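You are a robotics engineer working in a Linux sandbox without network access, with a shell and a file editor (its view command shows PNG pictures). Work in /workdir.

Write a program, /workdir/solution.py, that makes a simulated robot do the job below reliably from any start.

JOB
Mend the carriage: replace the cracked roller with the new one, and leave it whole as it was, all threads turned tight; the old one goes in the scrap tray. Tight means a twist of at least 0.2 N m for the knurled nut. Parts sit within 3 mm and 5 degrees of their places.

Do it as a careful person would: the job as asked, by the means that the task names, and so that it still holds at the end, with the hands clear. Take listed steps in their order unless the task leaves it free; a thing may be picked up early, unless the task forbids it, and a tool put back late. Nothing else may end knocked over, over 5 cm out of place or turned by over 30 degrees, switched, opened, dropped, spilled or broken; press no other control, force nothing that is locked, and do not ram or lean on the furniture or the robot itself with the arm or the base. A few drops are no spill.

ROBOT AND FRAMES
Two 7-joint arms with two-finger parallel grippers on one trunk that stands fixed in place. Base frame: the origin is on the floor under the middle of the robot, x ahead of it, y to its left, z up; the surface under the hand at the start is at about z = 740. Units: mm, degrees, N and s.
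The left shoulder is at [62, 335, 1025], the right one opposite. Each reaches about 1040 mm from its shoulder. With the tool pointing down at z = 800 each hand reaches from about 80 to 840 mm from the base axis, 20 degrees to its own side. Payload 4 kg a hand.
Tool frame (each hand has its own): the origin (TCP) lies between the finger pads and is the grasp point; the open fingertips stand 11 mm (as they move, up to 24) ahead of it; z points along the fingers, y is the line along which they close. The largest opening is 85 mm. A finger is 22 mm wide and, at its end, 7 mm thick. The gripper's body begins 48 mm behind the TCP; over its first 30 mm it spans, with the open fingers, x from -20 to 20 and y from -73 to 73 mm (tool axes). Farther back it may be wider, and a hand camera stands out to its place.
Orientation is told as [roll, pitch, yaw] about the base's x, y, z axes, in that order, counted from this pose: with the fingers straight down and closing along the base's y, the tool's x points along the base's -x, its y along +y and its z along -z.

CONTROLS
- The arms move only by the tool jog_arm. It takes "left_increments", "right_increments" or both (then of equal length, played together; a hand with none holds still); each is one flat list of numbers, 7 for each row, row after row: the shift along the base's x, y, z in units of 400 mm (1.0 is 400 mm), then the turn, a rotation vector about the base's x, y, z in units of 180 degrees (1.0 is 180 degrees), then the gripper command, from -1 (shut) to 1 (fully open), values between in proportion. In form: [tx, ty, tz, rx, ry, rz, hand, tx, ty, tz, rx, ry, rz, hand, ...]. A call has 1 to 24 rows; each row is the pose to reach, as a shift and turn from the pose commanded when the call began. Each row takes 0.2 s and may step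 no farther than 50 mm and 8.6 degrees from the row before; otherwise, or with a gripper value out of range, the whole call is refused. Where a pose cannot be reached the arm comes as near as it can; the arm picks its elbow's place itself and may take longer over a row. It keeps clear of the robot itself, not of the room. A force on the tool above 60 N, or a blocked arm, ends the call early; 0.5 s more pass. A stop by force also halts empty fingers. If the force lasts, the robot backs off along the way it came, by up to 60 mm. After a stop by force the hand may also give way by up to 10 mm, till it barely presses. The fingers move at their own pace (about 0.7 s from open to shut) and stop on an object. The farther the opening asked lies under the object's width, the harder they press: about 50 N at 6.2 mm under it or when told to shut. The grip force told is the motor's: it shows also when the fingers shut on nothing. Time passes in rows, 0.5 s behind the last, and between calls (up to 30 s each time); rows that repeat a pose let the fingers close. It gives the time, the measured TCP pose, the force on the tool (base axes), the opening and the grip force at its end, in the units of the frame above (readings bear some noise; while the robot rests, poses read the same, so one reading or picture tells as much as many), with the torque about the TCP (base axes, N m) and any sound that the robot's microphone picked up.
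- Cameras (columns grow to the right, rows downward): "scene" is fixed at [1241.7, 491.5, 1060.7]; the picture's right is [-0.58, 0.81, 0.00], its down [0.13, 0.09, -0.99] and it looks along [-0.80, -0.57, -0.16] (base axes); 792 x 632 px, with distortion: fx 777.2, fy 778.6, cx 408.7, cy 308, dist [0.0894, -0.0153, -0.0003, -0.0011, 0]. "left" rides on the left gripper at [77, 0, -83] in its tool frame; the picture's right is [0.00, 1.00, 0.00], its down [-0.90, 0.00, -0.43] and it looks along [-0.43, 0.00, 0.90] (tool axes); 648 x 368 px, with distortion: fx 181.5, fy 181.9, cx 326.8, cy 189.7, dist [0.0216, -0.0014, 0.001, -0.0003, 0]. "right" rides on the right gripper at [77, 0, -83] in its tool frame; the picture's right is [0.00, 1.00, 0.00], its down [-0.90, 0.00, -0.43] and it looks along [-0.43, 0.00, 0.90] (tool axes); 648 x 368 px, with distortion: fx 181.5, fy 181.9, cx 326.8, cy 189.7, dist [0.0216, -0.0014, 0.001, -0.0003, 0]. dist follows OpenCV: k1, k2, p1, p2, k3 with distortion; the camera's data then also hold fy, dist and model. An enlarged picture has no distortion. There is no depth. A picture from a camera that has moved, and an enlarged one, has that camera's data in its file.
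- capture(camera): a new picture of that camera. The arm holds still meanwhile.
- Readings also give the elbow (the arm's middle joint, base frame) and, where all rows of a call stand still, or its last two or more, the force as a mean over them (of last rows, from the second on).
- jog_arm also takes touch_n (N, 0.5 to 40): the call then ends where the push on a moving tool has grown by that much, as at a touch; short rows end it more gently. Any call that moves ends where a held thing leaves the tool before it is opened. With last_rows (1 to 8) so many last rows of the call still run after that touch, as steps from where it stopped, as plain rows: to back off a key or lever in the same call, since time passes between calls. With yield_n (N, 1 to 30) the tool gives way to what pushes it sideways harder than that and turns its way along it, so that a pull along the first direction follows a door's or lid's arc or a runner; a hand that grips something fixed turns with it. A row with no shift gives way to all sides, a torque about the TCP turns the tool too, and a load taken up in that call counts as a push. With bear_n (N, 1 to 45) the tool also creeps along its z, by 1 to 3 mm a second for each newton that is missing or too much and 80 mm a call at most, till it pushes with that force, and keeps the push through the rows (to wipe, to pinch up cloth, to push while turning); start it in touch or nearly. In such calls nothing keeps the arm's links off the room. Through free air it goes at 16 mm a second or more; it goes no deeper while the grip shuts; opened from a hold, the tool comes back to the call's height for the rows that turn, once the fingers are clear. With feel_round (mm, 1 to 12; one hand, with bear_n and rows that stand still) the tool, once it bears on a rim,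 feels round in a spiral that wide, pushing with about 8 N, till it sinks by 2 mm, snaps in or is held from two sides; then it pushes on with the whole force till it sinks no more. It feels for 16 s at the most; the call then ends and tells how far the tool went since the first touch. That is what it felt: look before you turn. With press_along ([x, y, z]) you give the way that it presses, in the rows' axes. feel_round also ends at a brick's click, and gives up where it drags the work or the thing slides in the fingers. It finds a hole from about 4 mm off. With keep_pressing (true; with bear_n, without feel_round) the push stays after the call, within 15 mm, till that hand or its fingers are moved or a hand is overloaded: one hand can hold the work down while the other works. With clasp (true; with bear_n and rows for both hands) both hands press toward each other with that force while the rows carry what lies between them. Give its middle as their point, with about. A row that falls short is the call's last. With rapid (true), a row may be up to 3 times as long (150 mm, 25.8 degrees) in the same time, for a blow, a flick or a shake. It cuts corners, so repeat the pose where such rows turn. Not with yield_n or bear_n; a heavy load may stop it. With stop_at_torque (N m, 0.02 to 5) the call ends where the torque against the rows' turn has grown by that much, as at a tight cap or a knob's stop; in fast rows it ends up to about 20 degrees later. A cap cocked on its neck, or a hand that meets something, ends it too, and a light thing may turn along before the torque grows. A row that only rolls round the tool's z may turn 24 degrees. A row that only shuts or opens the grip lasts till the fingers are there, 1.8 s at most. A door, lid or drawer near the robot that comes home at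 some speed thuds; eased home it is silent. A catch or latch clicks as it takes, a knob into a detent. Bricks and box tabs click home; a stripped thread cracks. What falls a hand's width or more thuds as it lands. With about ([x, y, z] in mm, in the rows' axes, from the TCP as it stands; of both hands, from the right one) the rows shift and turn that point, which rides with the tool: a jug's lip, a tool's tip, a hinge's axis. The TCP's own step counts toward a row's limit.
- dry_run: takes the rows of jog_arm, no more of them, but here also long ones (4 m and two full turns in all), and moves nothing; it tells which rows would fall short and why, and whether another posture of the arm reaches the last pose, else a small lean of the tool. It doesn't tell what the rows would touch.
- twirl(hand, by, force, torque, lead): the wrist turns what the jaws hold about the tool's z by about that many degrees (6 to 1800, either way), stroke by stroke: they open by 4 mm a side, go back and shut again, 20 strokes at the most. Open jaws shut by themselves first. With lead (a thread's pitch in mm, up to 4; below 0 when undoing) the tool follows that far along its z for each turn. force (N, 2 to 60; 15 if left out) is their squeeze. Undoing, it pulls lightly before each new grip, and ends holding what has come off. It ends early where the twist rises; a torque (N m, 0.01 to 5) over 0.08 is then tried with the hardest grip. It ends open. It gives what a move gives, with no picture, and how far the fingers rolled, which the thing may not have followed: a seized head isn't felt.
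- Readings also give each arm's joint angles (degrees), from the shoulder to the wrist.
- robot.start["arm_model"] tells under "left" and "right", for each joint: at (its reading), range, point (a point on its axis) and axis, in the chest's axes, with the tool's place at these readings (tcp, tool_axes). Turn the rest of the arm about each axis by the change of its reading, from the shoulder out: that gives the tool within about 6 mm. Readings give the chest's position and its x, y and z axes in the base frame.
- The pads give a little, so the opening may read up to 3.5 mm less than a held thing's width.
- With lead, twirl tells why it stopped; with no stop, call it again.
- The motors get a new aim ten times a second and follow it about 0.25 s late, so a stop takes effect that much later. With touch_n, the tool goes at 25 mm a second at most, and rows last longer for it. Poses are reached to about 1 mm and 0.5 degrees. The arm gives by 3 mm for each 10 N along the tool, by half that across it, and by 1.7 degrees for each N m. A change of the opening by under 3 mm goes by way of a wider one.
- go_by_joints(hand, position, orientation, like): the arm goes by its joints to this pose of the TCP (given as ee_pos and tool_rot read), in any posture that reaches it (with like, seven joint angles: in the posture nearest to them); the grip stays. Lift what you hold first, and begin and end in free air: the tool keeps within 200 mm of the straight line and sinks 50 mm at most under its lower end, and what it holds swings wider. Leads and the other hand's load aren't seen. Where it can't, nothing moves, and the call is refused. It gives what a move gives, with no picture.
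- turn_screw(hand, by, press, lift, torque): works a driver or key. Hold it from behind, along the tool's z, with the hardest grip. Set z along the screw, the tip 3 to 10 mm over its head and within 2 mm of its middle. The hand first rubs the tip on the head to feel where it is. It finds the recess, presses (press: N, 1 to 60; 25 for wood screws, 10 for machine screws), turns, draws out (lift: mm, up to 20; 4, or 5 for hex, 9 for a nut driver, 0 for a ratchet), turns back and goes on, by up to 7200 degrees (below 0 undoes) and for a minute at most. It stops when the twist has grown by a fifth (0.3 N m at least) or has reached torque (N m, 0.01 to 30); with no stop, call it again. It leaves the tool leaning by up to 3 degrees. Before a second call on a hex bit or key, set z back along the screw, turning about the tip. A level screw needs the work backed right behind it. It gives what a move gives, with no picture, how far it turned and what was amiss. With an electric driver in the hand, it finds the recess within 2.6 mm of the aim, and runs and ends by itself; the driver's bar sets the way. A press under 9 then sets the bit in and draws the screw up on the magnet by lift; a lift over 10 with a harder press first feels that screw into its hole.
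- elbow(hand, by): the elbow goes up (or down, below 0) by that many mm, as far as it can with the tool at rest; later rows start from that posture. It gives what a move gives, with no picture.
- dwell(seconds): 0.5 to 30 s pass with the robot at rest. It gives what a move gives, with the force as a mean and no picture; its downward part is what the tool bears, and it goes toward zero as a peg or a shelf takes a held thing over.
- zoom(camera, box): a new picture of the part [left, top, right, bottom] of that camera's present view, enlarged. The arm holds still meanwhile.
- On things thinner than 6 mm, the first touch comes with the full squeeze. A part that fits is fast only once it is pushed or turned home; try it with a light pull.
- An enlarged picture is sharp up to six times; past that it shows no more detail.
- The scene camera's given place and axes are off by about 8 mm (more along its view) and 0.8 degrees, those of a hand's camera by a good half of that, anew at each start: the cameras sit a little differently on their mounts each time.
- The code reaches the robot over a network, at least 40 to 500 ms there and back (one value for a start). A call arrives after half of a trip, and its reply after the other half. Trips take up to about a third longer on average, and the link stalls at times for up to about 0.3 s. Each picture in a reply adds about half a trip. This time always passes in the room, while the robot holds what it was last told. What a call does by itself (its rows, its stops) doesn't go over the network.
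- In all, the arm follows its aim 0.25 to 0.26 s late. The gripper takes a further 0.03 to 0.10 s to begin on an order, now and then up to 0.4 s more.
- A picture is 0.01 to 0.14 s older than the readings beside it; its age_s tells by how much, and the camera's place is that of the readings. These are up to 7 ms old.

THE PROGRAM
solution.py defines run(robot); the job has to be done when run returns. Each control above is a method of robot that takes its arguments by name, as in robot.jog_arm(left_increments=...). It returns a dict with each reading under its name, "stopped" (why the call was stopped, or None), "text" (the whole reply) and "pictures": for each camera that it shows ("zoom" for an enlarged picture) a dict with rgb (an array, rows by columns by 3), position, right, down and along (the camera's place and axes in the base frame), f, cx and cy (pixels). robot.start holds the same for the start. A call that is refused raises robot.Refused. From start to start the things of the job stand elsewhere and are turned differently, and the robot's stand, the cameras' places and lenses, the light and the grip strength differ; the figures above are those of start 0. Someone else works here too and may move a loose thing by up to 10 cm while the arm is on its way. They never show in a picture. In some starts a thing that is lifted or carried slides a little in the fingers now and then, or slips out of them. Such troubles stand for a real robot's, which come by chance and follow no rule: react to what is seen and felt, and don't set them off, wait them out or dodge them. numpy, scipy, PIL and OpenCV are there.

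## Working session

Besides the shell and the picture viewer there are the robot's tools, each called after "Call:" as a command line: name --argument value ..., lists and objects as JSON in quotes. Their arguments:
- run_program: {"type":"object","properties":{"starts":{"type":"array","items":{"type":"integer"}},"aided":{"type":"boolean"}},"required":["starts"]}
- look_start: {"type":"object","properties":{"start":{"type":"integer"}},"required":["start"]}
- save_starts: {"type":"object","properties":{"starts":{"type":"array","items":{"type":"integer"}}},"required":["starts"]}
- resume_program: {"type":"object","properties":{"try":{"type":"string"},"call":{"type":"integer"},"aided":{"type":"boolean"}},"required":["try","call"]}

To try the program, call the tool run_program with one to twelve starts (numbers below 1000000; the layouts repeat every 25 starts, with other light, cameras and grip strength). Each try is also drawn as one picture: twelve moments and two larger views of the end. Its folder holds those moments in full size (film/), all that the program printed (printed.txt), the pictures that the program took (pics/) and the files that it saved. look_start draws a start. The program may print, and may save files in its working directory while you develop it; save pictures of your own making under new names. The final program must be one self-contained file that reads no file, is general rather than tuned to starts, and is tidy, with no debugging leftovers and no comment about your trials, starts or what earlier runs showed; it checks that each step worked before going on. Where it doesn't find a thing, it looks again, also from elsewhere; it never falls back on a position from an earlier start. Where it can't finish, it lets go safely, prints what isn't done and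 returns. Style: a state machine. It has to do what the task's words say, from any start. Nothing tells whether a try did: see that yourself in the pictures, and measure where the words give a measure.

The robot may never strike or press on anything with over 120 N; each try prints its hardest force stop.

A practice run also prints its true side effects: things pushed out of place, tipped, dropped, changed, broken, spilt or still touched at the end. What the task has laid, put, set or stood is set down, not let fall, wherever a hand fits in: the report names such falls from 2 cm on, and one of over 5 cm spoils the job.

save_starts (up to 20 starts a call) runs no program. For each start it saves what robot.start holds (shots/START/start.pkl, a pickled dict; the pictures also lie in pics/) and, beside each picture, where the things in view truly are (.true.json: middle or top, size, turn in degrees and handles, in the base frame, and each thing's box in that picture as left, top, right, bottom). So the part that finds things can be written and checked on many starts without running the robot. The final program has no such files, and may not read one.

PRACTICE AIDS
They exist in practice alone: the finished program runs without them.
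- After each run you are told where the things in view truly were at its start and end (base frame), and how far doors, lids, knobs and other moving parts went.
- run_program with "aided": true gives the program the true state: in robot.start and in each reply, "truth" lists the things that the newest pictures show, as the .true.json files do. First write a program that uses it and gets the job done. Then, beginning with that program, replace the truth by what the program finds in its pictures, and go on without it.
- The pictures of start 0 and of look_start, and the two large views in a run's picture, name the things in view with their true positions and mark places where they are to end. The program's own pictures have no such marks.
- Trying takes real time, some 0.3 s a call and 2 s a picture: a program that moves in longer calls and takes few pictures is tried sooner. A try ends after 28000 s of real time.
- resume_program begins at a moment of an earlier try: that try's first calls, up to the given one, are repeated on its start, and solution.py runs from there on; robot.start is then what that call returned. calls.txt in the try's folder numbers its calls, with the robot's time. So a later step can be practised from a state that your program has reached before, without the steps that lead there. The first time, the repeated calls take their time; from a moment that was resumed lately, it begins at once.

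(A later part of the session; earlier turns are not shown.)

Call:
run_program --starts '[12,13,14,15,16,17,18,19,20,21,22,23]'

```text
start 12: the program ran to its end; ended at 1091 s after 535 calls; force stops 0; side effects: none; picture: runs/027_start12/film.png
truly, at the start (base frame, mm): roller middle [811.0, -201.0, 747.0], turned 144.0 degrees; brass collar middle [668.0, -130.0, 789.0], turned -180.0 degrees; roller middle [572.0, -130.0, 775.0], turned -180.0 degrees; brass collar middle [572.0, -130.0, 789.0], turned -180.0 degrees; roller middle [668.0, -184.0, 775.0], turned -180.0 degrees; roller middle [572.0, -184.0, 775.0], turned -180.0 degrees; brass collar middle [572.0, -184.0, 789.0], turned -180.0 degrees; carriage cover middle [620.0, -157.0, 804.0], turned -180.0 degrees; belt clamp middle [620.0, -157.0, 817.0], turned -180.0 degrees; knurled nut middle [647.0, -157.0, 830.0], turned -180.0 degrees; thread cap middle [647.0, -157.0, 852.0], turned -180.0 degrees; knurled nut middle [593.0, -157.0, 830.0], turned -180.0 degrees; thread cap middle [593.0, -157.0, 852.0], turned -180.0 degrees; cracked roller middle [668.0, -130.0, 775.0], turned -180.0 degrees; scrap tray top [338.0, -81.0, 744.0], turned 147.0 degrees; leaflet middle [524.0, -386.0, 873.0], turned 165.0 degrees
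truly, at the end (base frame, mm): roller middle [668.0, -130.0, 775.0], turned 24.0 degrees; brass collar middle [668.0, -130.0, 789.0], turned 170.0 degrees; roller middle [572.0, -130.0, 775.0], turned -180.0 degrees; brass collar middle [572.0, -130.0, 789.0], turned -180.0 degrees; roller middle [668.0, -184.0, 775.0], turned -180.0 degrees; roller middle [572.0, -184.0, 775.0], turned -180.0 degrees; brass collar middle [572.0, -184.0, 789.0], turned -180.0 degrees; carriage cover middle [621.0, -157.0, 804.0], turned 180.0 degrees; belt clamp middle [620.0, -156.0, 817.0], turned 180.0 degrees; knurled nut middle [647.0, -157.0, 830.0], turned 45.0 degrees; thread cap middle [647.0, -157.0, 852.0], turned -180.0 degrees; knurled nut middle [593.0, -157.0, 830.0], turned 50.0 degrees; thread cap middle [593.0, -157.0, 852.0], turned 179.0 degrees; cracked roller middle [339.0, -80.0, 751.0], turned -174.0 degrees; scrap tray top [338.0, -81.0, 744.0], turned 147.0 degrees; scrap tray middle [338.0, -81.0, 755.0], turned 147.0 degrees
A knurled nut is tightened to 0.26 N m.
A knurled nut is tightened to 0.26 N m.
The carriage is mended; the cracked roller is in the scrap tray.

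start 13: the program ran to its end; ended at 1242 s after 546 calls; force stops 0; side effects: none; picture: runs/027_start13/film.png
truly, at the start (base frame, mm): roller middle [470.0, 28.0, 747.0], turned -145.0 degrees; brass collar middle [668.0, -30.0, 789.0], turned -180.0 degrees; roller middle [572.0, -30.0, 775.0], turned -180.0 degrees; brass collar middle [572.0, -30.0, 789.0], turned -180.0 degrees; roller middle [668.0, -84.0, 775.0], turned -180.0 degrees; brass collar middle [668.0, -84.0, 789.0], turned -180.0 degrees; roller middle [572.0, -84.0, 775.0], turned -180.0 degrees; brass collar middle [572.0, -84.0, 789.0], turned -180.0 degrees; carriage cover middle [620.0, -57.0, 804.0], turned -180.0 degrees; belt clamp middle [620.0, -57.0, 817.0], turned -180.0 degrees; knurled nut middle [647.0, -57.0, 830.0], turned -180.0 degrees; thread cap middle [647.0, -57.0, 852.0], turned -180.0 degrees; knurled nut middle [593.0, -57.0, 830.0], turned -180.0 degrees; thread cap middle [593.0, -57.0, 852.0], turned -180.0 degrees; cracked roller middle [668.0, -30.0, 775.0], turned -180.0 degrees; scrap tray top [395.0, -88.0, 744.0], turned -139.0 degrees
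truly, at the end (base frame, mm): roller middle [668.0, -30.0, 775.0], turned 155.0 degrees; brass collar middle [668.0, -29.0, 789.0], turned -170.0 degrees; roller middle [572.0, -30.0, 775.0], turned -180.0 degrees; brass collar middle [572.0, -30.0, 789.0], turned -180.0 degrees; roller middle [668.0, -84.0, 775.0], turned -180.0 degrees; brass collar middle [668.0, -84.0, 789.0], turned -180.0 degrees; roller middle [572.0, -84.0, 775.0], turned -180.0 degrees; brass collar middle [572.0, -84.0, 789.0], turned -180.0 degrees; carriage cover middle [621.0, -56.0, 804.0], turned 180.0 degrees; belt clamp middle [621.0, -57.0, 817.0], turned 180.0 degrees; knurled nut middle [647.0, -57.0, 830.0], turned -26.0 degrees; thread cap middle [647.0, -57.0, 852.0], turned 179.0 degrees; knurled nut middle [593.0, -57.0, 830.0], turned 4.0 degrees; thread cap middle [593.0, -57.0, 852.0], turned 171.0 degrees; cracked roller middle [395.0, -89.0, 751.0], turned -99.0 degrees; scrap tray top [395.0, -88.0, 744.0], turned -139.0 degrees
A knurled nut is tightened to 0.3 N m.
A knurled nut is tightened to 0.24 N m.
The carriage is mended; the cracked roller is in the scrap tray.

start 14: the program ran to its end; ended at 1264 s after 551 calls; force stops 0; side effects: none; picture: runs/027_start14/film.png
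truly, at the start (base frame, mm): roller middle [672.0, 40.0, 747.0], turned -25.0 degrees; brass collar middle [668.0, -80.0, 789.0], turned -180.0 degrees; roller middle [572.0, -80.0, 775.0], turned -180.0 degrees; brass collar middle [572.0, -80.0, 789.0], turned -180.0 degrees; roller middle [668.0, -134.0, 775.0], turned -180.0 degrees; brass collar middle [668.0, -134.0, 789.0], turned -180.0 degrees; roller middle [572.0, -134.0, 775.0], turned -180.0 degrees; brass collar middle [572.0, -134.0, 789.0], turned -180.0 degrees; carriage cover middle [620.0, -107.0, 804.0], turned -180.0 degrees; belt clamp middle [620.0, -107.0, 817.0], turned -180.0 degrees; knurled nut middle [647.0, -107.0, 830.0], turned -180.0 degrees; thread cap middle [647.0, -107.0, 852.0], turned -180.0 degrees; knurled nut middle [593.0, -107.0, 830.0], turned -180.0 degrees; thread cap middle [593.0, -107.0, 852.0], turned -180.0 degrees; cracked roller middle [668.0, -80.0, 775.0], turned -180.0 degrees; scrap tray top [416.0, -104.0, 744.0], turned -144.0 degrees
truly, at the end (base frame, mm): roller middle [668.0, -80.0, 775.0], turned 155.0 degrees; brass collar middle [668.0, -79.0, 789.0], turned 141.0 degrees; roller middle [572.0, -80.0, 775.0], turned -180.0 degrees; brass collar middle [572.0, -80.0, 789.0], turned -180.0 degrees; roller middle [668.0, -134.0, 775.0], turned -180.0 degrees; brass collar middle [668.0, -134.0, 789.0], turned -180.0 degrees; roller middle [572.0, -134.0, 775.0], turned -180.0 degrees; brass collar middle [572.0, -134.0, 789.0], turned -180.0 degrees; carriage cover middle [620.0, -107.0, 804.0], turned 180.0 degrees; belt clamp middle [620.0, -106.0, 817.0], turned 180.0 degrees; knurled nut middle [647.0, -107.0, 830.0], turned 42.0 degrees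; thread cap middle [647.0, -107.0, 852.0], turned -179.0 degrees; knurled nut middle [593.0, -107.0, 830.0], turned 10.0 degrees; thread cap middle [593.0, -107.0, 852.0], turned 179.0 degrees; cracked roller middle [416.0, -105.0, 751.0], turned -104.0 degrees; scrap tray top [416.0, -104.0, 744.0], turned -144.0 degrees
grasp: the belt clamp is not where it was
A knurled nut is tightened to 0.3 N m.
A knurled nut is tightened to 0.3 N m.
The carriage is mended; the cracked roller is in the scrap tray.

start 15: the program ran to its end; ended at 1207 s after 518 calls; force stops 0; side effects: none; picture: runs/027_start15/film.png
truly, at the start (base frame, mm): roller middle [517.0, 61.0, 747.0], turned -50.0 degrees; brass collar middle [668.0, -80.0, 789.0], turned -180.0 degrees; roller middle [572.0, -80.0, 775.0], turned -180.0 degrees; brass collar middle [572.0, -80.0, 789.0], turned -180.0 degrees; roller middle [668.0, -134.0, 775.0], turned -180.0 degrees; brass collar middle [668.0, -134.0, 789.0], turned -180.0 degrees; roller middle [572.0, -134.0, 775.0], turned -180.0 degrees; brass collar middle [572.0, -134.0, 789.0], turned -180.0 degrees; carriage cover middle [620.0, -107.0, 804.0], turned -180.0 degrees; belt clamp middle [620.0, -107.0, 817.0], turned -180.0 degrees; knurled nut middle [647.0, -107.0, 830.0], turned -180.0 degrees; thread cap middle [647.0, -107.0, 852.0], turned -180.0 degrees; knurled nut middle [593.0, -107.0, 830.0], turned -180.0 degrees; thread cap middle [593.0, -107.0, 852.0], turned -180.0 degrees; cracked roller middle [668.0, -80.0, 775.0], turned -180.0 degrees; scrap tray top [416.0, -40.0, 744.0], turned -158.0 degrees
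truly, at the end (base frame, mm): roller middle [668.0, -80.0, 775.0], turned -100.0 degrees; brass collar middle [668.0, -80.0, 789.0], turned -170.0 degrees; roller middle [572.0, -80.0, 775.0], turned -180.0 degrees; brass collar middle [572.0, -80.0, 789.0], turned -180.0 degrees; roller middle [668.0, -134.0, 775.0], turned -180.0 degrees; brass collar middle [668.0, -134.0, 789.0], turned -180.0 degrees; roller middle [572.0, -134.0, 775.0], turned -180.0 degrees; brass collar middle [572.0, -134.0, 789.0], turned -180.0 degrees; carriage cover middle [620.0, -106.0, 804.0], turned -180.0 degrees; belt clamp middle [620.0, -106.0, 817.0], turned -180.0 degrees; knurled nut middle [647.0, -107.0, 830.0], turned 42.0 degrees; thread cap middle [647.0, -107.0, 852.0], turned 171.0 degrees; knurled nut middle [593.0, -107.0, 830.0], turned -11.0 degrees; thread cap middle [593.0, -107.0, 852.0], turned 170.0 degrees; cracked roller middle [417.0, -39.0, 751.0], turned -128.0 degrees; scrap tray top [417.0, -40.0, 744.0], turned -158.0 degrees
A knurled nut is tightened to 0.3 N m.
A knurled nut is tightened to 0.3 N m.
The carriage is mended; the cracked roller is in the scrap tray.

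start 16: the program ran to its end; ended at 1331 s after 568 calls; force stops 0; side effects: none; picture: runs/027_start16/film.png
truly, at the start (base frame, mm): roller middle [774.0, -14.0, 747.0], turned -2.0 degrees; brass collar middle [668.0, -30.0, 789.0], turned 180.0 degrees; roller middle [572.0, -30.0, 775.0], turned -180.0 degrees; brass collar middle [572.0, -30.0, 789.0], turned 180.0 degrees; roller middle [668.0, -84.0, 775.0], turned -180.0 degrees; brass collar middle [668.0, -84.0, 789.0], turned 180.0 degrees; roller middle [572.0, -84.0, 775.0], turned -180.0 degrees; brass collar middle [572.0, -84.0, 789.0], turned 180.0 degrees; carriage cover middle [620.0, -57.0, 804.0], turned -180.0 degrees; belt clamp middle [620.0, -57.0, 817.0], turned -180.0 degrees; knurled nut middle [647.0, -57.0, 830.0], turned -180.0 degrees; thread cap middle [647.0, -57.0, 852.0], turned -180.0 degrees; knurled nut middle [593.0, -57.0, 830.0], turned 180.0 degrees; thread cap middle [593.0, -57.0, 852.0], turned -180.0 degrees; cracked roller middle [668.0, -30.0, 775.0], turned -180.0 degrees; scrap tray top [439.0, -51.0, 744.0], turned 161.0 degrees
truly, at the end (base frame, mm): roller middle [668.0, -30.0, 775.0], turned 8.0 degrees; brass collar middle [668.0, -30.0, 789.0], turned 171.0 degrees; roller middle [572.0, -30.0, 775.0], turned -180.0 degrees; brass collar middle [572.0, -30.0, 789.0], turned 180.0 degrees; roller middle [668.0, -84.0, 775.0], turned -180.0 degrees; brass collar middle [668.0, -84.0, 789.0], turned 180.0 degrees; roller middle [572.0, -84.0, 775.0], turned -180.0 degrees; brass collar middle [572.0, -84.0, 789.0], turned 180.0 degrees; carriage cover middle [621.0, -57.0, 804.0], turned 180.0 degrees; belt clamp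 middle [621.0, -57.0, 817.0], turned 180.0 degrees; knurled nut middle [647.0, -57.0, 830.0], turned 44.0 degrees; thread cap middle [647.0, -57.0, 852.0], turned -170.0 degrees; knurled nut middle [593.0, -57.0, 830.0], turned 10.0 degrees; thread cap middle [593.0, -57.0, 852.0], turned -180.0 degrees; cracked roller middle [439.0, -50.0, 751.0], turned -159.0 degrees; scrap tray top [439.0, -51.0, 744.0], turned 161.0 degrees
A knurled nut is tightened to 0.3 N m.
A knurled nut is tightened to 0.26 N m.
The carriage is mended; the cracked roller is in the scrap tray.

start 17: the program ran to its end; ended at 1188 s after 537 calls; force stops 0; side effects: none; picture: runs/027_start17/film.png
truly, at the start (base frame, mm): roller middle [568.0, 28.0, 747.0], turned -59.0 degrees; brass collar middle [668.0, -80.0, 789.0], turned -180.0 degrees; roller middle [572.0, -80.0, 775.0], turned -180.0 degrees; brass collar middle [572.0, -80.0, 789.0], turned -180.0 degrees; roller middle [668.0, -134.0, 775.0], turned -180.0 degrees; brass collar middle [668.0, -134.0, 789.0], turned -180.0 degrees; roller middle [572.0, -134.0, 775.0], turned -180.0 degrees; brass collar middle [572.0, -134.0, 789.0], turned -180.0 degrees; carriage cover middle [620.0, -107.0, 804.0], turned -180.0 degrees; belt clamp middle [620.0, -107.0, 817.0], turned -180.0 degrees; knurled nut middle [647.0, -107.0, 830.0], turned -180.0 degrees; thread cap middle [647.0, -107.0, 852.0], turned -180.0 degrees; knurled nut middle [593.0, -107.0, 830.0], turned -180.0 degrees; thread cap middle [593.0, -107.0, 852.0], turned -180.0 degrees; cracked roller middle [668.0, -80.0, 775.0], turned -180.0 degrees; scrap tray top [323.0, -81.0, 744.0], turned -153.0 degrees
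truly, at the end (base frame, mm): roller middle [668.0, -79.0, 775.0], turned -159.0 degrees; brass collar middle [668.0, -80.0, 789.0], turned 170.0 degrees; roller middle [572.0, -80.0, 775.0], turned -180.0 degrees; brass collar middle [572.0, -80.0, 789.0], turned -180.0 degrees; roller middle [668.0, -134.0, 775.0], turned -180.0 degrees; brass collar middle [668.0, -134.0, 789.0], turned -180.0 degrees; roller middle [572.0, -134.0, 775.0], turned -180.0 degrees; brass collar middle [572.0, -134.0, 789.0], turned -180.0 degrees; carriage cover middle [620.0, -106.0, 804.0], turned -180.0 degrees; belt clamp middle [619.0, -107.0, 817.0], turned 180.0 degrees; knurled nut middle [647.0, -107.0, 830.0], turned 41.0 degrees; thread cap middle [647.0, -107.0, 852.0], turned -180.0 degrees; knurled nut middle [593.0, -107.0, 830.0], turned -6.0 degrees; thread cap middle [593.0, -107.0, 852.0], turned -180.0 degrees; cracked roller middle [323.0, -81.0, 751.0], turned -114.0 degrees; scrap tray top [323.0, -81.0, 744.0], turned -153.0 degrees
A knurled nut is tightened to 0.3 N m.
A knurled nut is tightened to 0.3 N m.
The carriage is mended; the cracked roller is in the scrap tray.

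start 18: the program ran to its end; ended at 1284 s after 568 calls; force stops 0; side effects: none; picture: runs/027_start18/film.png
truly, at the start (base frame, mm): roller middle [831.0, 157.0, 747.0], turned -162.0 degrees; brass collar middle [668.0, -30.0, 789.0], turned -180.0 degrees; roller middle [572.0, -30.0, 775.0], turned -180.0 degrees; brass collar middle [572.0, -30.0, 789.0], turned -180.0 degrees; roller middle [668.0, -84.0, 775.0], turned -180.0 degrees; brass collar middle [668.0, -84.0, 789.0], turned -180.0 degrees; roller middle [572.0, -84.0, 775.0], turned -180.0 degrees; brass collar middle [572.0, -84.0, 789.0], turned -180.0 degrees; carriage cover middle [620.0, -57.0, 804.0], turned -180.0 degrees; belt clamp middle [620.0, -57.0, 817.0], turned -180.0 degrees; knurled nut middle [647.0, -57.0, 830.0], turned -180.0 degrees; thread cap middle [647.0, -57.0, 852.0], turned -180.0 degrees; knurled nut middle [593.0, -57.0, 830.0], turned -180.0 degrees; thread cap middle [593.0, -57.0, 852.0], turned -180.0 degrees; cracked roller middle [668.0, -30.0, 775.0], turned -180.0 degrees; scrap tray top [405.0, -22.0, 744.0], turned -161.0 degrees
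truly, at the end (base frame, mm): roller middle [668.0, -30.0, 775.0], turned -12.0 degrees; brass collar middle [668.0, -29.0, 789.0], turned -170.0 degrees; roller middle [572.0, -30.0, 775.0], turned -180.0 degrees; brass collar middle [572.0, -30.0, 789.0], turned -180.0 degrees; roller middle [668.0, -84.0, 775.0], turned -180.0 degrees; brass collar middle [668.0, -84.0, 789.0], turned -180.0 degrees; roller middle [572.0, -84.0, 775.0], turned -180.0 degrees; brass collar middle [572.0, -84.0, 789.0], turned -180.0 degrees; carriage cover middle [620.0, -57.0, 804.0], turned 180.0 degrees; belt clamp middle [621.0, -57.0, 817.0], turned -180.0 degrees; knurled nut middle [647.0, -57.0, 830.0], turned 46.0 degrees; thread cap middle [647.0, -57.0, 852.0], turned 160.0 degrees; knurled nut middle [593.0, -57.0, 830.0], turned 15.0 degrees; thread cap middle [593.0, -57.0, 852.0], turned -171.0 degrees; cracked roller middle [405.0, -21.0, 751.0], turned -121.0 degrees; scrap tray top [405.0, -21.0, 744.0], turned -161.0 degrees
A knurled nut is tightened to 0.3 N m.
A knurled nut is tightened to 0.26 N m.
The carriage is mended; the cracked roller is in the scrap tray.

start 19: the program ran to its end; ended at 1189 s after 568 calls; force stops 0; side effects: none; picture: runs/027_start19/film.png
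truly, at the start (base frame, mm): roller middle [762.0, 39.0, 747.0], turned -180.0 degrees; brass collar middle [668.0, -30.0, 789.0], turned 180.0 degrees; roller middle [572.0, -30.0, 775.0], turned -180.0 degrees; brass collar middle [572.0, -30.0, 789.0], turned 180.0 degrees; roller middle [668.0, -84.0, 775.0], turned -180.0 degrees; brass collar middle [668.0, -84.0, 789.0], turned 180.0 degrees; roller middle [572.0, -84.0, 775.0], turned -180.0 degrees; brass collar middle [572.0, -84.0, 789.0], turned 180.0 degrees; carriage cover middle [620.0, -57.0, 804.0], turned -180.0 degrees; belt clamp middle [620.0, -57.0, 817.0], turned -180.0 degrees; knurled nut middle [647.0, -57.0, 830.0], turned -180.0 degrees; thread cap middle [647.0, -57.0, 852.0], turned -180.0 degrees; knurled nut middle [593.0, -57.0, 830.0], turned 180.0 degrees; thread cap middle [593.0, -57.0, 852.0], turned -180.0 degrees; cracked roller middle [668.0, -30.0, 775.0], turned -180.0 degrees; scrap tray top [441.0, -11.0, 744.0], turned 166.0 degrees
truly, at the end (base frame, mm): roller middle [668.0, -30.0, 775.0], turned -10.0 degrees; brass collar middle [668.0, -30.0, 789.0], turned 180.0 degrees; roller middle [572.0, -30.0, 775.0], turned -180.0 degrees; brass collar middle [572.0, -30.0, 789.0], turned 180.0 degrees; roller middle [668.0, -84.0, 775.0], turned -180.0 degrees; brass collar middle [668.0, -84.0, 789.0], turned 180.0 degrees; roller middle [572.0, -84.0, 775.0], turned -180.0 degrees; brass collar middle [572.0, -84.0, 789.0], turned 180.0 degrees; carriage cover middle [621.0, -57.0, 804.0], turned 180.0 degrees; belt clamp middle [621.0, -57.0, 817.0], turned 180.0 degrees; knurled nut middle [647.0, -57.0, 830.0], turned 41.0 degrees; thread cap middle [647.0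, -57.0, 852.0], turned 180.0 degrees; knurled nut middle [593.0, -57.0, 830.0], turned -5.0 degrees; thread cap middle [593.0, -57.0, 852.0], turned -170.0 degrees; cracked roller middle [441.0, -10.0, 751.0], turned -164.0 degrees; scrap tray top [441.0, -11.0, 744.0], turned 166.0 degrees
A knurled nut is tightened to 0.3 N m.
A knurled nut is tightened to 0.3 N m.
The carriage is mended; the cracked roller is in the scrap tray.

start 20: the program ran to its end; ended at 1294 s after 592 calls; force stops 0; side effects: none; picture: runs/027_start20/film.png
truly, at the start (base frame, mm): roller middle [863.0, 160.0, 747.0], turned 59.0 degrees; brass collar middle [718.0, -80.0, 789.0], turned -180.0 degrees; roller middle [622.0, -80.0, 775.0], turned -180.0 degrees; brass collar middle [622.0, -80.0, 789.0], turned -180.0 degrees; roller middle [718.0, -134.0, 775.0], turned -180.0 degrees; roller middle [622.0, -134.0, 775.0], turned -180.0 degrees; brass collar middle [622.0, -134.0, 789.0], turned -180.0 degrees; carriage cover middle [670.0, -107.0, 804.0], turned -180.0 degrees; belt clamp middle [670.0, -107.0, 817.0], turned -180.0 degrees; knurled nut middle [697.0, -107.0, 830.0], turned -180.0 degrees; thread cap middle [697.0, -107.0, 852.0], turned -180.0 degrees; knurled nut middle [643.0, -107.0, 830.0], turned -180.0 degrees; thread cap middle [643.0, -107.0, 852.0], turned -180.0 degrees; cracked roller middle [718.0, -80.0, 775.0], turned -180.0 degrees; scrap tray top [378.0, -125.0, 744.0], turned -179.0 degrees; scrap tray middle [378.0, -125.0, 755.0], turned -179.0 degrees
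truly, at the end (base frame, mm): roller middle [718.0, -79.0, 775.0], turned -121.0 degrees; brass collar middle [718.0, -79.0, 789.0], turned -179.0 degrees; roller middle [622.0, -80.0, 775.0], turned -180.0 degrees; brass collar middle [622.0, -80.0, 789.0], turned -180.0 degrees; roller middle [718.0, -134.0, 775.0], turned -180.0 degrees; roller middle [622.0, -134.0, 775.0], turned -180.0 degrees; brass collar middle [622.0, -134.0, 789.0], turned -180.0 degrees; carriage cover middle [670.0, -106.0, 804.0], turned -180.0 degrees; belt clamp middle [670.0, -106.0, 817.0], turned -180.0 degrees; knurled nut middle [697.0, -107.0, 830.0], turned 39.0 degrees; thread cap middle [697.0, -107.0, 852.0], turned 172.0 degrees; knurled nut middle [643.0, -107.0, 830.0], turned 93.0 degrees; thread cap middle [643.0, -107.0, 852.0], turned -179.0 degrees; cracked roller middle [377.0, -124.0, 751.0], turned -140.0 degrees; scrap tray top [378.0, -125.0, 744.0], turned -179.0 degrees; scrap tray middle [378.0, -125.0, 755.0], turned -179.0 degrees
grasp: the cover is not where it was
A knurled nut is tightened to 0.3 N m.
A knurled nut is tightened to 0.3 N m.
The carriage is mended; the cracked roller is in the scrap tray.

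start 21: the program ran to its end; ended at 1306 s after 583 calls; force stops 0; side effects: none; picture: runs/027_start21/film.png
truly, at the start (base frame, mm): roller middle [730.0, 1.0, 747.0], turned 165.0 degrees; brass collar middle [668.0, -30.0, 789.0], turned -180.0 degrees; roller middle [572.0, -30.0, 775.0], turned -180.0 degrees; brass collar middle [572.0, -30.0, 789.0], turned -180.0 degrees; roller middle [668.0, -84.0, 775.0], turned -180.0 degrees; brass collar middle [668.0, -84.0, 789.0], turned -180.0 degrees; roller middle [572.0, -84.0, 775.0], turned -180.0 degrees; brass collar middle [572.0, -84.0, 789.0], turned -180.0 degrees; carriage cover middle [620.0, -57.0, 804.0], turned -180.0 degrees; belt clamp middle [620.0, -57.0, 817.0], turned -180.0 degrees; knurled nut middle [647.0, -57.0, 830.0], turned -180.0 degrees; thread cap middle [647.0, -57.0, 852.0], turned -180.0 degrees; knurled nut middle [593.0, -57.0, 830.0], turned -180.0 degrees; thread cap middle [593.0, -57.0, 852.0], turned -180.0 degrees; cracked roller middle [668.0, -30.0, 775.0], turned -180.0 degrees; scrap tray top [407.0, -38.0, 744.0], turned -147.0 degrees
truly, at the end (base frame, mm): roller middle [668.0, -30.0, 775.0], turned 45.0 degrees; brass collar middle [668.0, -29.0, 789.0], turned -30.0 degrees; roller middle [572.0, -30.0, 775.0], turned -180.0 degrees; brass collar middle [572.0, -30.0, 789.0], turned -180.0 degrees; roller middle [668.0, -84.0, 775.0], turned -180.0 degrees; brass collar middle [668.0, -84.0, 789.0], turned -180.0 degrees; roller middle [572.0, -84.0, 775.0], turned -180.0 degrees; brass collar middle [572.0, -84.0, 789.0], turned -180.0 degrees; carriage cover middle [620.0, -56.0, 804.0], turned 180.0 degrees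; belt clamp middle [621.0, -57.0, 817.0], turned 180.0 degrees; knurled nut middle [647.0, -57.0, 830.0], turned 43.0 degrees; thread cap middle [647.0, -57.0, 852.0], turned -160.0 degrees; knurled nut middle [593.0, -57.0, 830.0], turned 42.0 degrees; thread cap middle [593.0, -57.0, 852.0], turned 180.0 degrees; cracked roller middle [406.0, -37.0, 751.0], turned -107.0 degrees; scrap tray top [407.0, -38.0, 744.0], turned -147.0 degrees
offer: stopped in row 7 (right hand): the held thing left the tool; the commanded pose is now the measured one
A knurled nut is tightened to 0.26 N m.
A knurled nut is tightened to 0.3 N m.
The carriage is mended; the cracked roller is in the scrap tray.

start 22: the program ran to its end; ended at 1072 s after 518 calls; force stops 0; side effects: none; picture: runs/027_start22/film.png
truly, at the start (base frame, mm): roller middle [864.0, 45.0, 747.0], turned -42.0 degrees; roller middle [572.0, -130.0, 775.0], turned -180.0 degrees; brass collar middle [572.0, -130.0, 789.0], turned -180.0 degrees; roller middle [668.0, -184.0, 775.0], turned -180.0 degrees; roller middle [572.0, -184.0, 775.0], turned -180.0 degrees; brass collar middle [572.0, -184.0, 789.0], turned -180.0 degrees; carriage cover middle [620.0, -157.0, 804.0], turned -180.0 degrees; belt clamp middle [620.0, -157.0, 817.0], turned -180.0 degrees; knurled nut middle [647.0, -157.0, 830.0], turned -180.0 degrees; thread cap middle [647.0, -157.0, 852.0], turned -180.0 degrees; knurled nut middle [593.0, -157.0, 830.0], turned -180.0 degrees; thread cap middle [593.0, -157.0, 852.0], turned -180.0 degrees; cracked roller middle [668.0, -130.0, 775.0], turned -180.0 degrees; scrap tray top [288.0, -115.0, 744.0], turned -162.0 degrees; leaflet middle [525.0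, -387.0, 873.0], turned -161.0 degrees; scrap tray middle [288.0, -115.0, 755.0], turned -162.0 degrees
truly, at the end (base frame, mm): roller middle [864.0, 45.0, 747.0], turned -42.0 degrees; roller middle [572.0, -130.0, 775.0], turned -180.0 degrees; brass collar middle [572.0, -130.0, 789.0], turned -180.0 degrees; roller middle [668.0, -184.0, 775.0], turned -180.0 degrees; roller middle [572.0, -184.0, 775.0], turned -180.0 degrees; brass collar middle [572.0, -184.0, 789.0], turned -180.0 degrees; carriage cover middle [620.0, -157.0, 804.0], turned -180.0 degrees; belt clamp middle [620.0, -157.0, 817.0], turned -180.0 degrees; knurled nut middle [647.0, -157.0, 830.0], turned -180.0 degrees; thread cap middle [647.0, -157.0, 852.0], turned -180.0 degrees; knurled nut middle [593.0, -157.0, 830.0], turned -180.0 degrees; thread cap middle [593.0, -157.0, 852.0], turned -180.0 degrees; cracked roller middle [668.0, -130.0, 775.0], turned -180.0 degrees; scrap tray top [288.0, -115.0, 744.0], turned -162.0 degrees; leaflet middle [525.0, -387.0, 873.0], turned -161.0 degrees; scrap tray middle [288.0, -115.0, 755.0], turned -162.0 degrees
grasp: the new roller is not where it was
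grasp: the new roller is not where it was
grasp: the new roller is not where it was
grasp: the new roller is not where it was
grasp: the new roller is not where it was
grasp: the new roller is not where it was
grasp: the new roller is not where it was
grasp: the new roller is not where it was
Not done: the new roller is tipped over or lying on something, to be put in the carriage.
Not done: the thread cap is in the carriage, to be put in the carriage.
Not done: the thread cap is in the carriage, to be put in the carriage.
Not done: the knurled nut is in the carriage, to be put in the carriage.
Not done: the knurled nut is in the carriage, to be put in the carriage.
Not done: the belt clamp is in the carriage, to be put in the carriage.
Not done: the cover is in the carriage, to be put in the carriage.
Not done: the brass collar is in the carriage, to be put in the carriage.
Not done: the cracked roller is in the carriage, to be put in the scrap tray.

start 23: the program ran to its end; ended at 1519 s after 802 calls; force stops 0; side effects: none; picture: runs/027_start23/film.png
truly, at the start (base frame, mm): roller middle [780.0, -219.0, 747.0], turned 41.0 degrees; brass collar middle [668.0, -130.0, 789.0], turned 180.0 degrees; roller middle [572.0, -130.0, 775.0], turned -180.0 degrees; brass collar middle [572.0, -130.0, 789.0], turned 180.0 degrees; roller middle [668.0, -184.0, 775.0], turned -180.0 degrees; brass collar middle [668.0, -184.0, 789.0], turned 180.0 degrees; roller middle [572.0, -184.0, 775.0], turned -180.0 degrees; brass collar middle [572.0, -184.0, 789.0], turned 180.0 degrees; carriage cover middle [620.0, -157.0, 804.0], turned -180.0 degrees; belt clamp middle [620.0, -157.0, 817.0], turned -180.0 degrees; knurled nut middle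 [647.0, -157.0, 830.0], turned -180.0 degrees; thread cap middle [647.0, -157.0, 852.0], turned -180.0 degrees; knurled nut middle [593.0, -157.0, 830.0], turned 180.0 degrees; thread cap middle [593.0, -157.0, 852.0], turned -180.0 degrees; cracked roller middle [668.0, -130.0, 775.0], turned -180.0 degrees; scrap tray top [280.0, -110.0, 744.0], turned -169.0 degrees
truly, at the end (base frame, mm): roller middle [668.0, -130.0, 775.0], turned -69.0 degrees; brass collar middle [668.0, -130.0, 789.0], turned -141.0 degrees; roller middle [572.0, -130.0, 775.0], turned -180.0 degrees; brass collar middle [572.0, -130.0, 789.0], turned 180.0 degrees; roller middle [668.0, -184.0, 775.0], turned -180.0 degrees; brass collar middle [668.0, -184.0, 789.0], turned 180.0 degrees; roller middle [572.0, -184.0, 775.0], turned -180.0 degrees; brass collar middle [572.0, -184.0, 789.0], turned 180.0 degrees; carriage cover middle [620.0, -157.0, 804.0], turned 180.0 degrees; belt clamp middle [620.0, -156.0, 817.0], turned 180.0 degrees; knurled nut middle [647.0, -157.0, 830.0], turned 44.0 degrees; thread cap middle [647.0, -157.0, 852.0], turned 174.0 degrees; knurled nut middle [593.0, -157.0, 830.0], turned 23.0 degrees; thread cap middle [593.0, -157.0, 852.0], turned 180.0 degrees; cracked roller middle [282.0, -108.0, 751.0], turned -127.0 degrees; scrap tray top [280.0, -110.0, 744.0], turned -169.0 degrees
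offer: stopped in row 8 (right hand): the held thing left the tool; the commanded pose is now the measured one
A knurled nut is tightened to 0.3 N m.
A knurled nut is tightened to 0.26 N m.
check_seat: the cap has not snapped on
The carriage is mended; the cracked roller is in the scrap tray.
```

View /workdir/runs/027_start22/film.png

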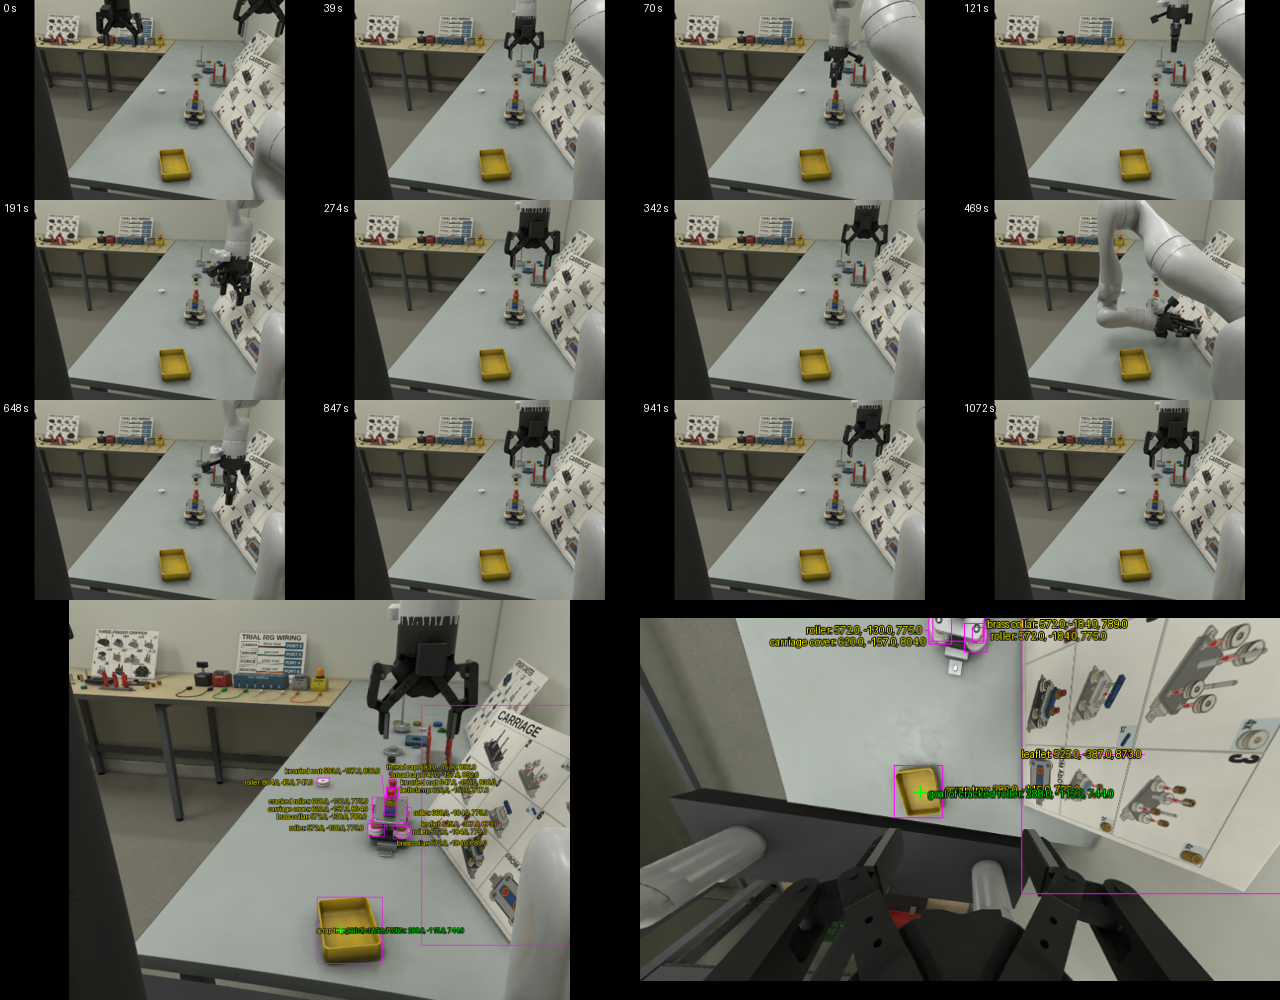

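```bash
cd /workdir; ls runs/027_start22/pics/*.png | head -40 | xargs -n1 basename | tr '\n' ' '; cat dev/mont.py; python3 dev/mont.py 4 400 $(ls runs/027_start22/pics/*zoom.png | sed -n '1,7p;21,33p')
```

```text
000_left.png 000_right.png 000_scene.png 005_zoom.png 009_zoom.png 012_zoom.png 014_zoom.png 017_zoom.png 019_zoom.png 022_zoom.png 026_zoom.png 029_zoom.png 031_zoom.png 034_zoom.png 036_zoom.png 039_zoom.png 041_zoom.png 044_zoom.png 046_zoom.png 052_zoom.png 060_zoom.png 064_zoom.png 067_zoom.png 077_zoom.png 079_zoom.png 083_zoom.png 088_zoom.png 094_zoom.png 098_zoom.png 103_zoom.png 111_zoom.png 115_zoom.png 120_zoom.png 129_zoom.png 132_zoom.png 138_zoom.png 146_zoom.png 150_zoom.png 155_zoom.png 165_zoom.png import sys
from PIL import Image, ImageDraw
# mont.py cols width files...
cols=int(sys.argv[1]);w=int(sys.argv[2]);fs=sys.argv[3:]
ims=[Image.open(f).convert('RGB') for f in fs]
ims=[i.resize((w,int(i.height*w/i.width)),Image.LANCZOS) for i in ims]
hs=[max(i.height for i in ims[k:k+cols]) for k in range(0,len(ims),cols)]
W=Image.new('RGB',(cols*w,sum(hs)))
for k,i in enumerate(ims):
    ImageDraw.Draw(i).text((2,2),fs[k].split('/')[-1][:-4],fill=(255,0,255))
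    W.paste(i,((k%cols)*w,sum(hs[:k//cols])))
W.save('/tmp/a.png')
```

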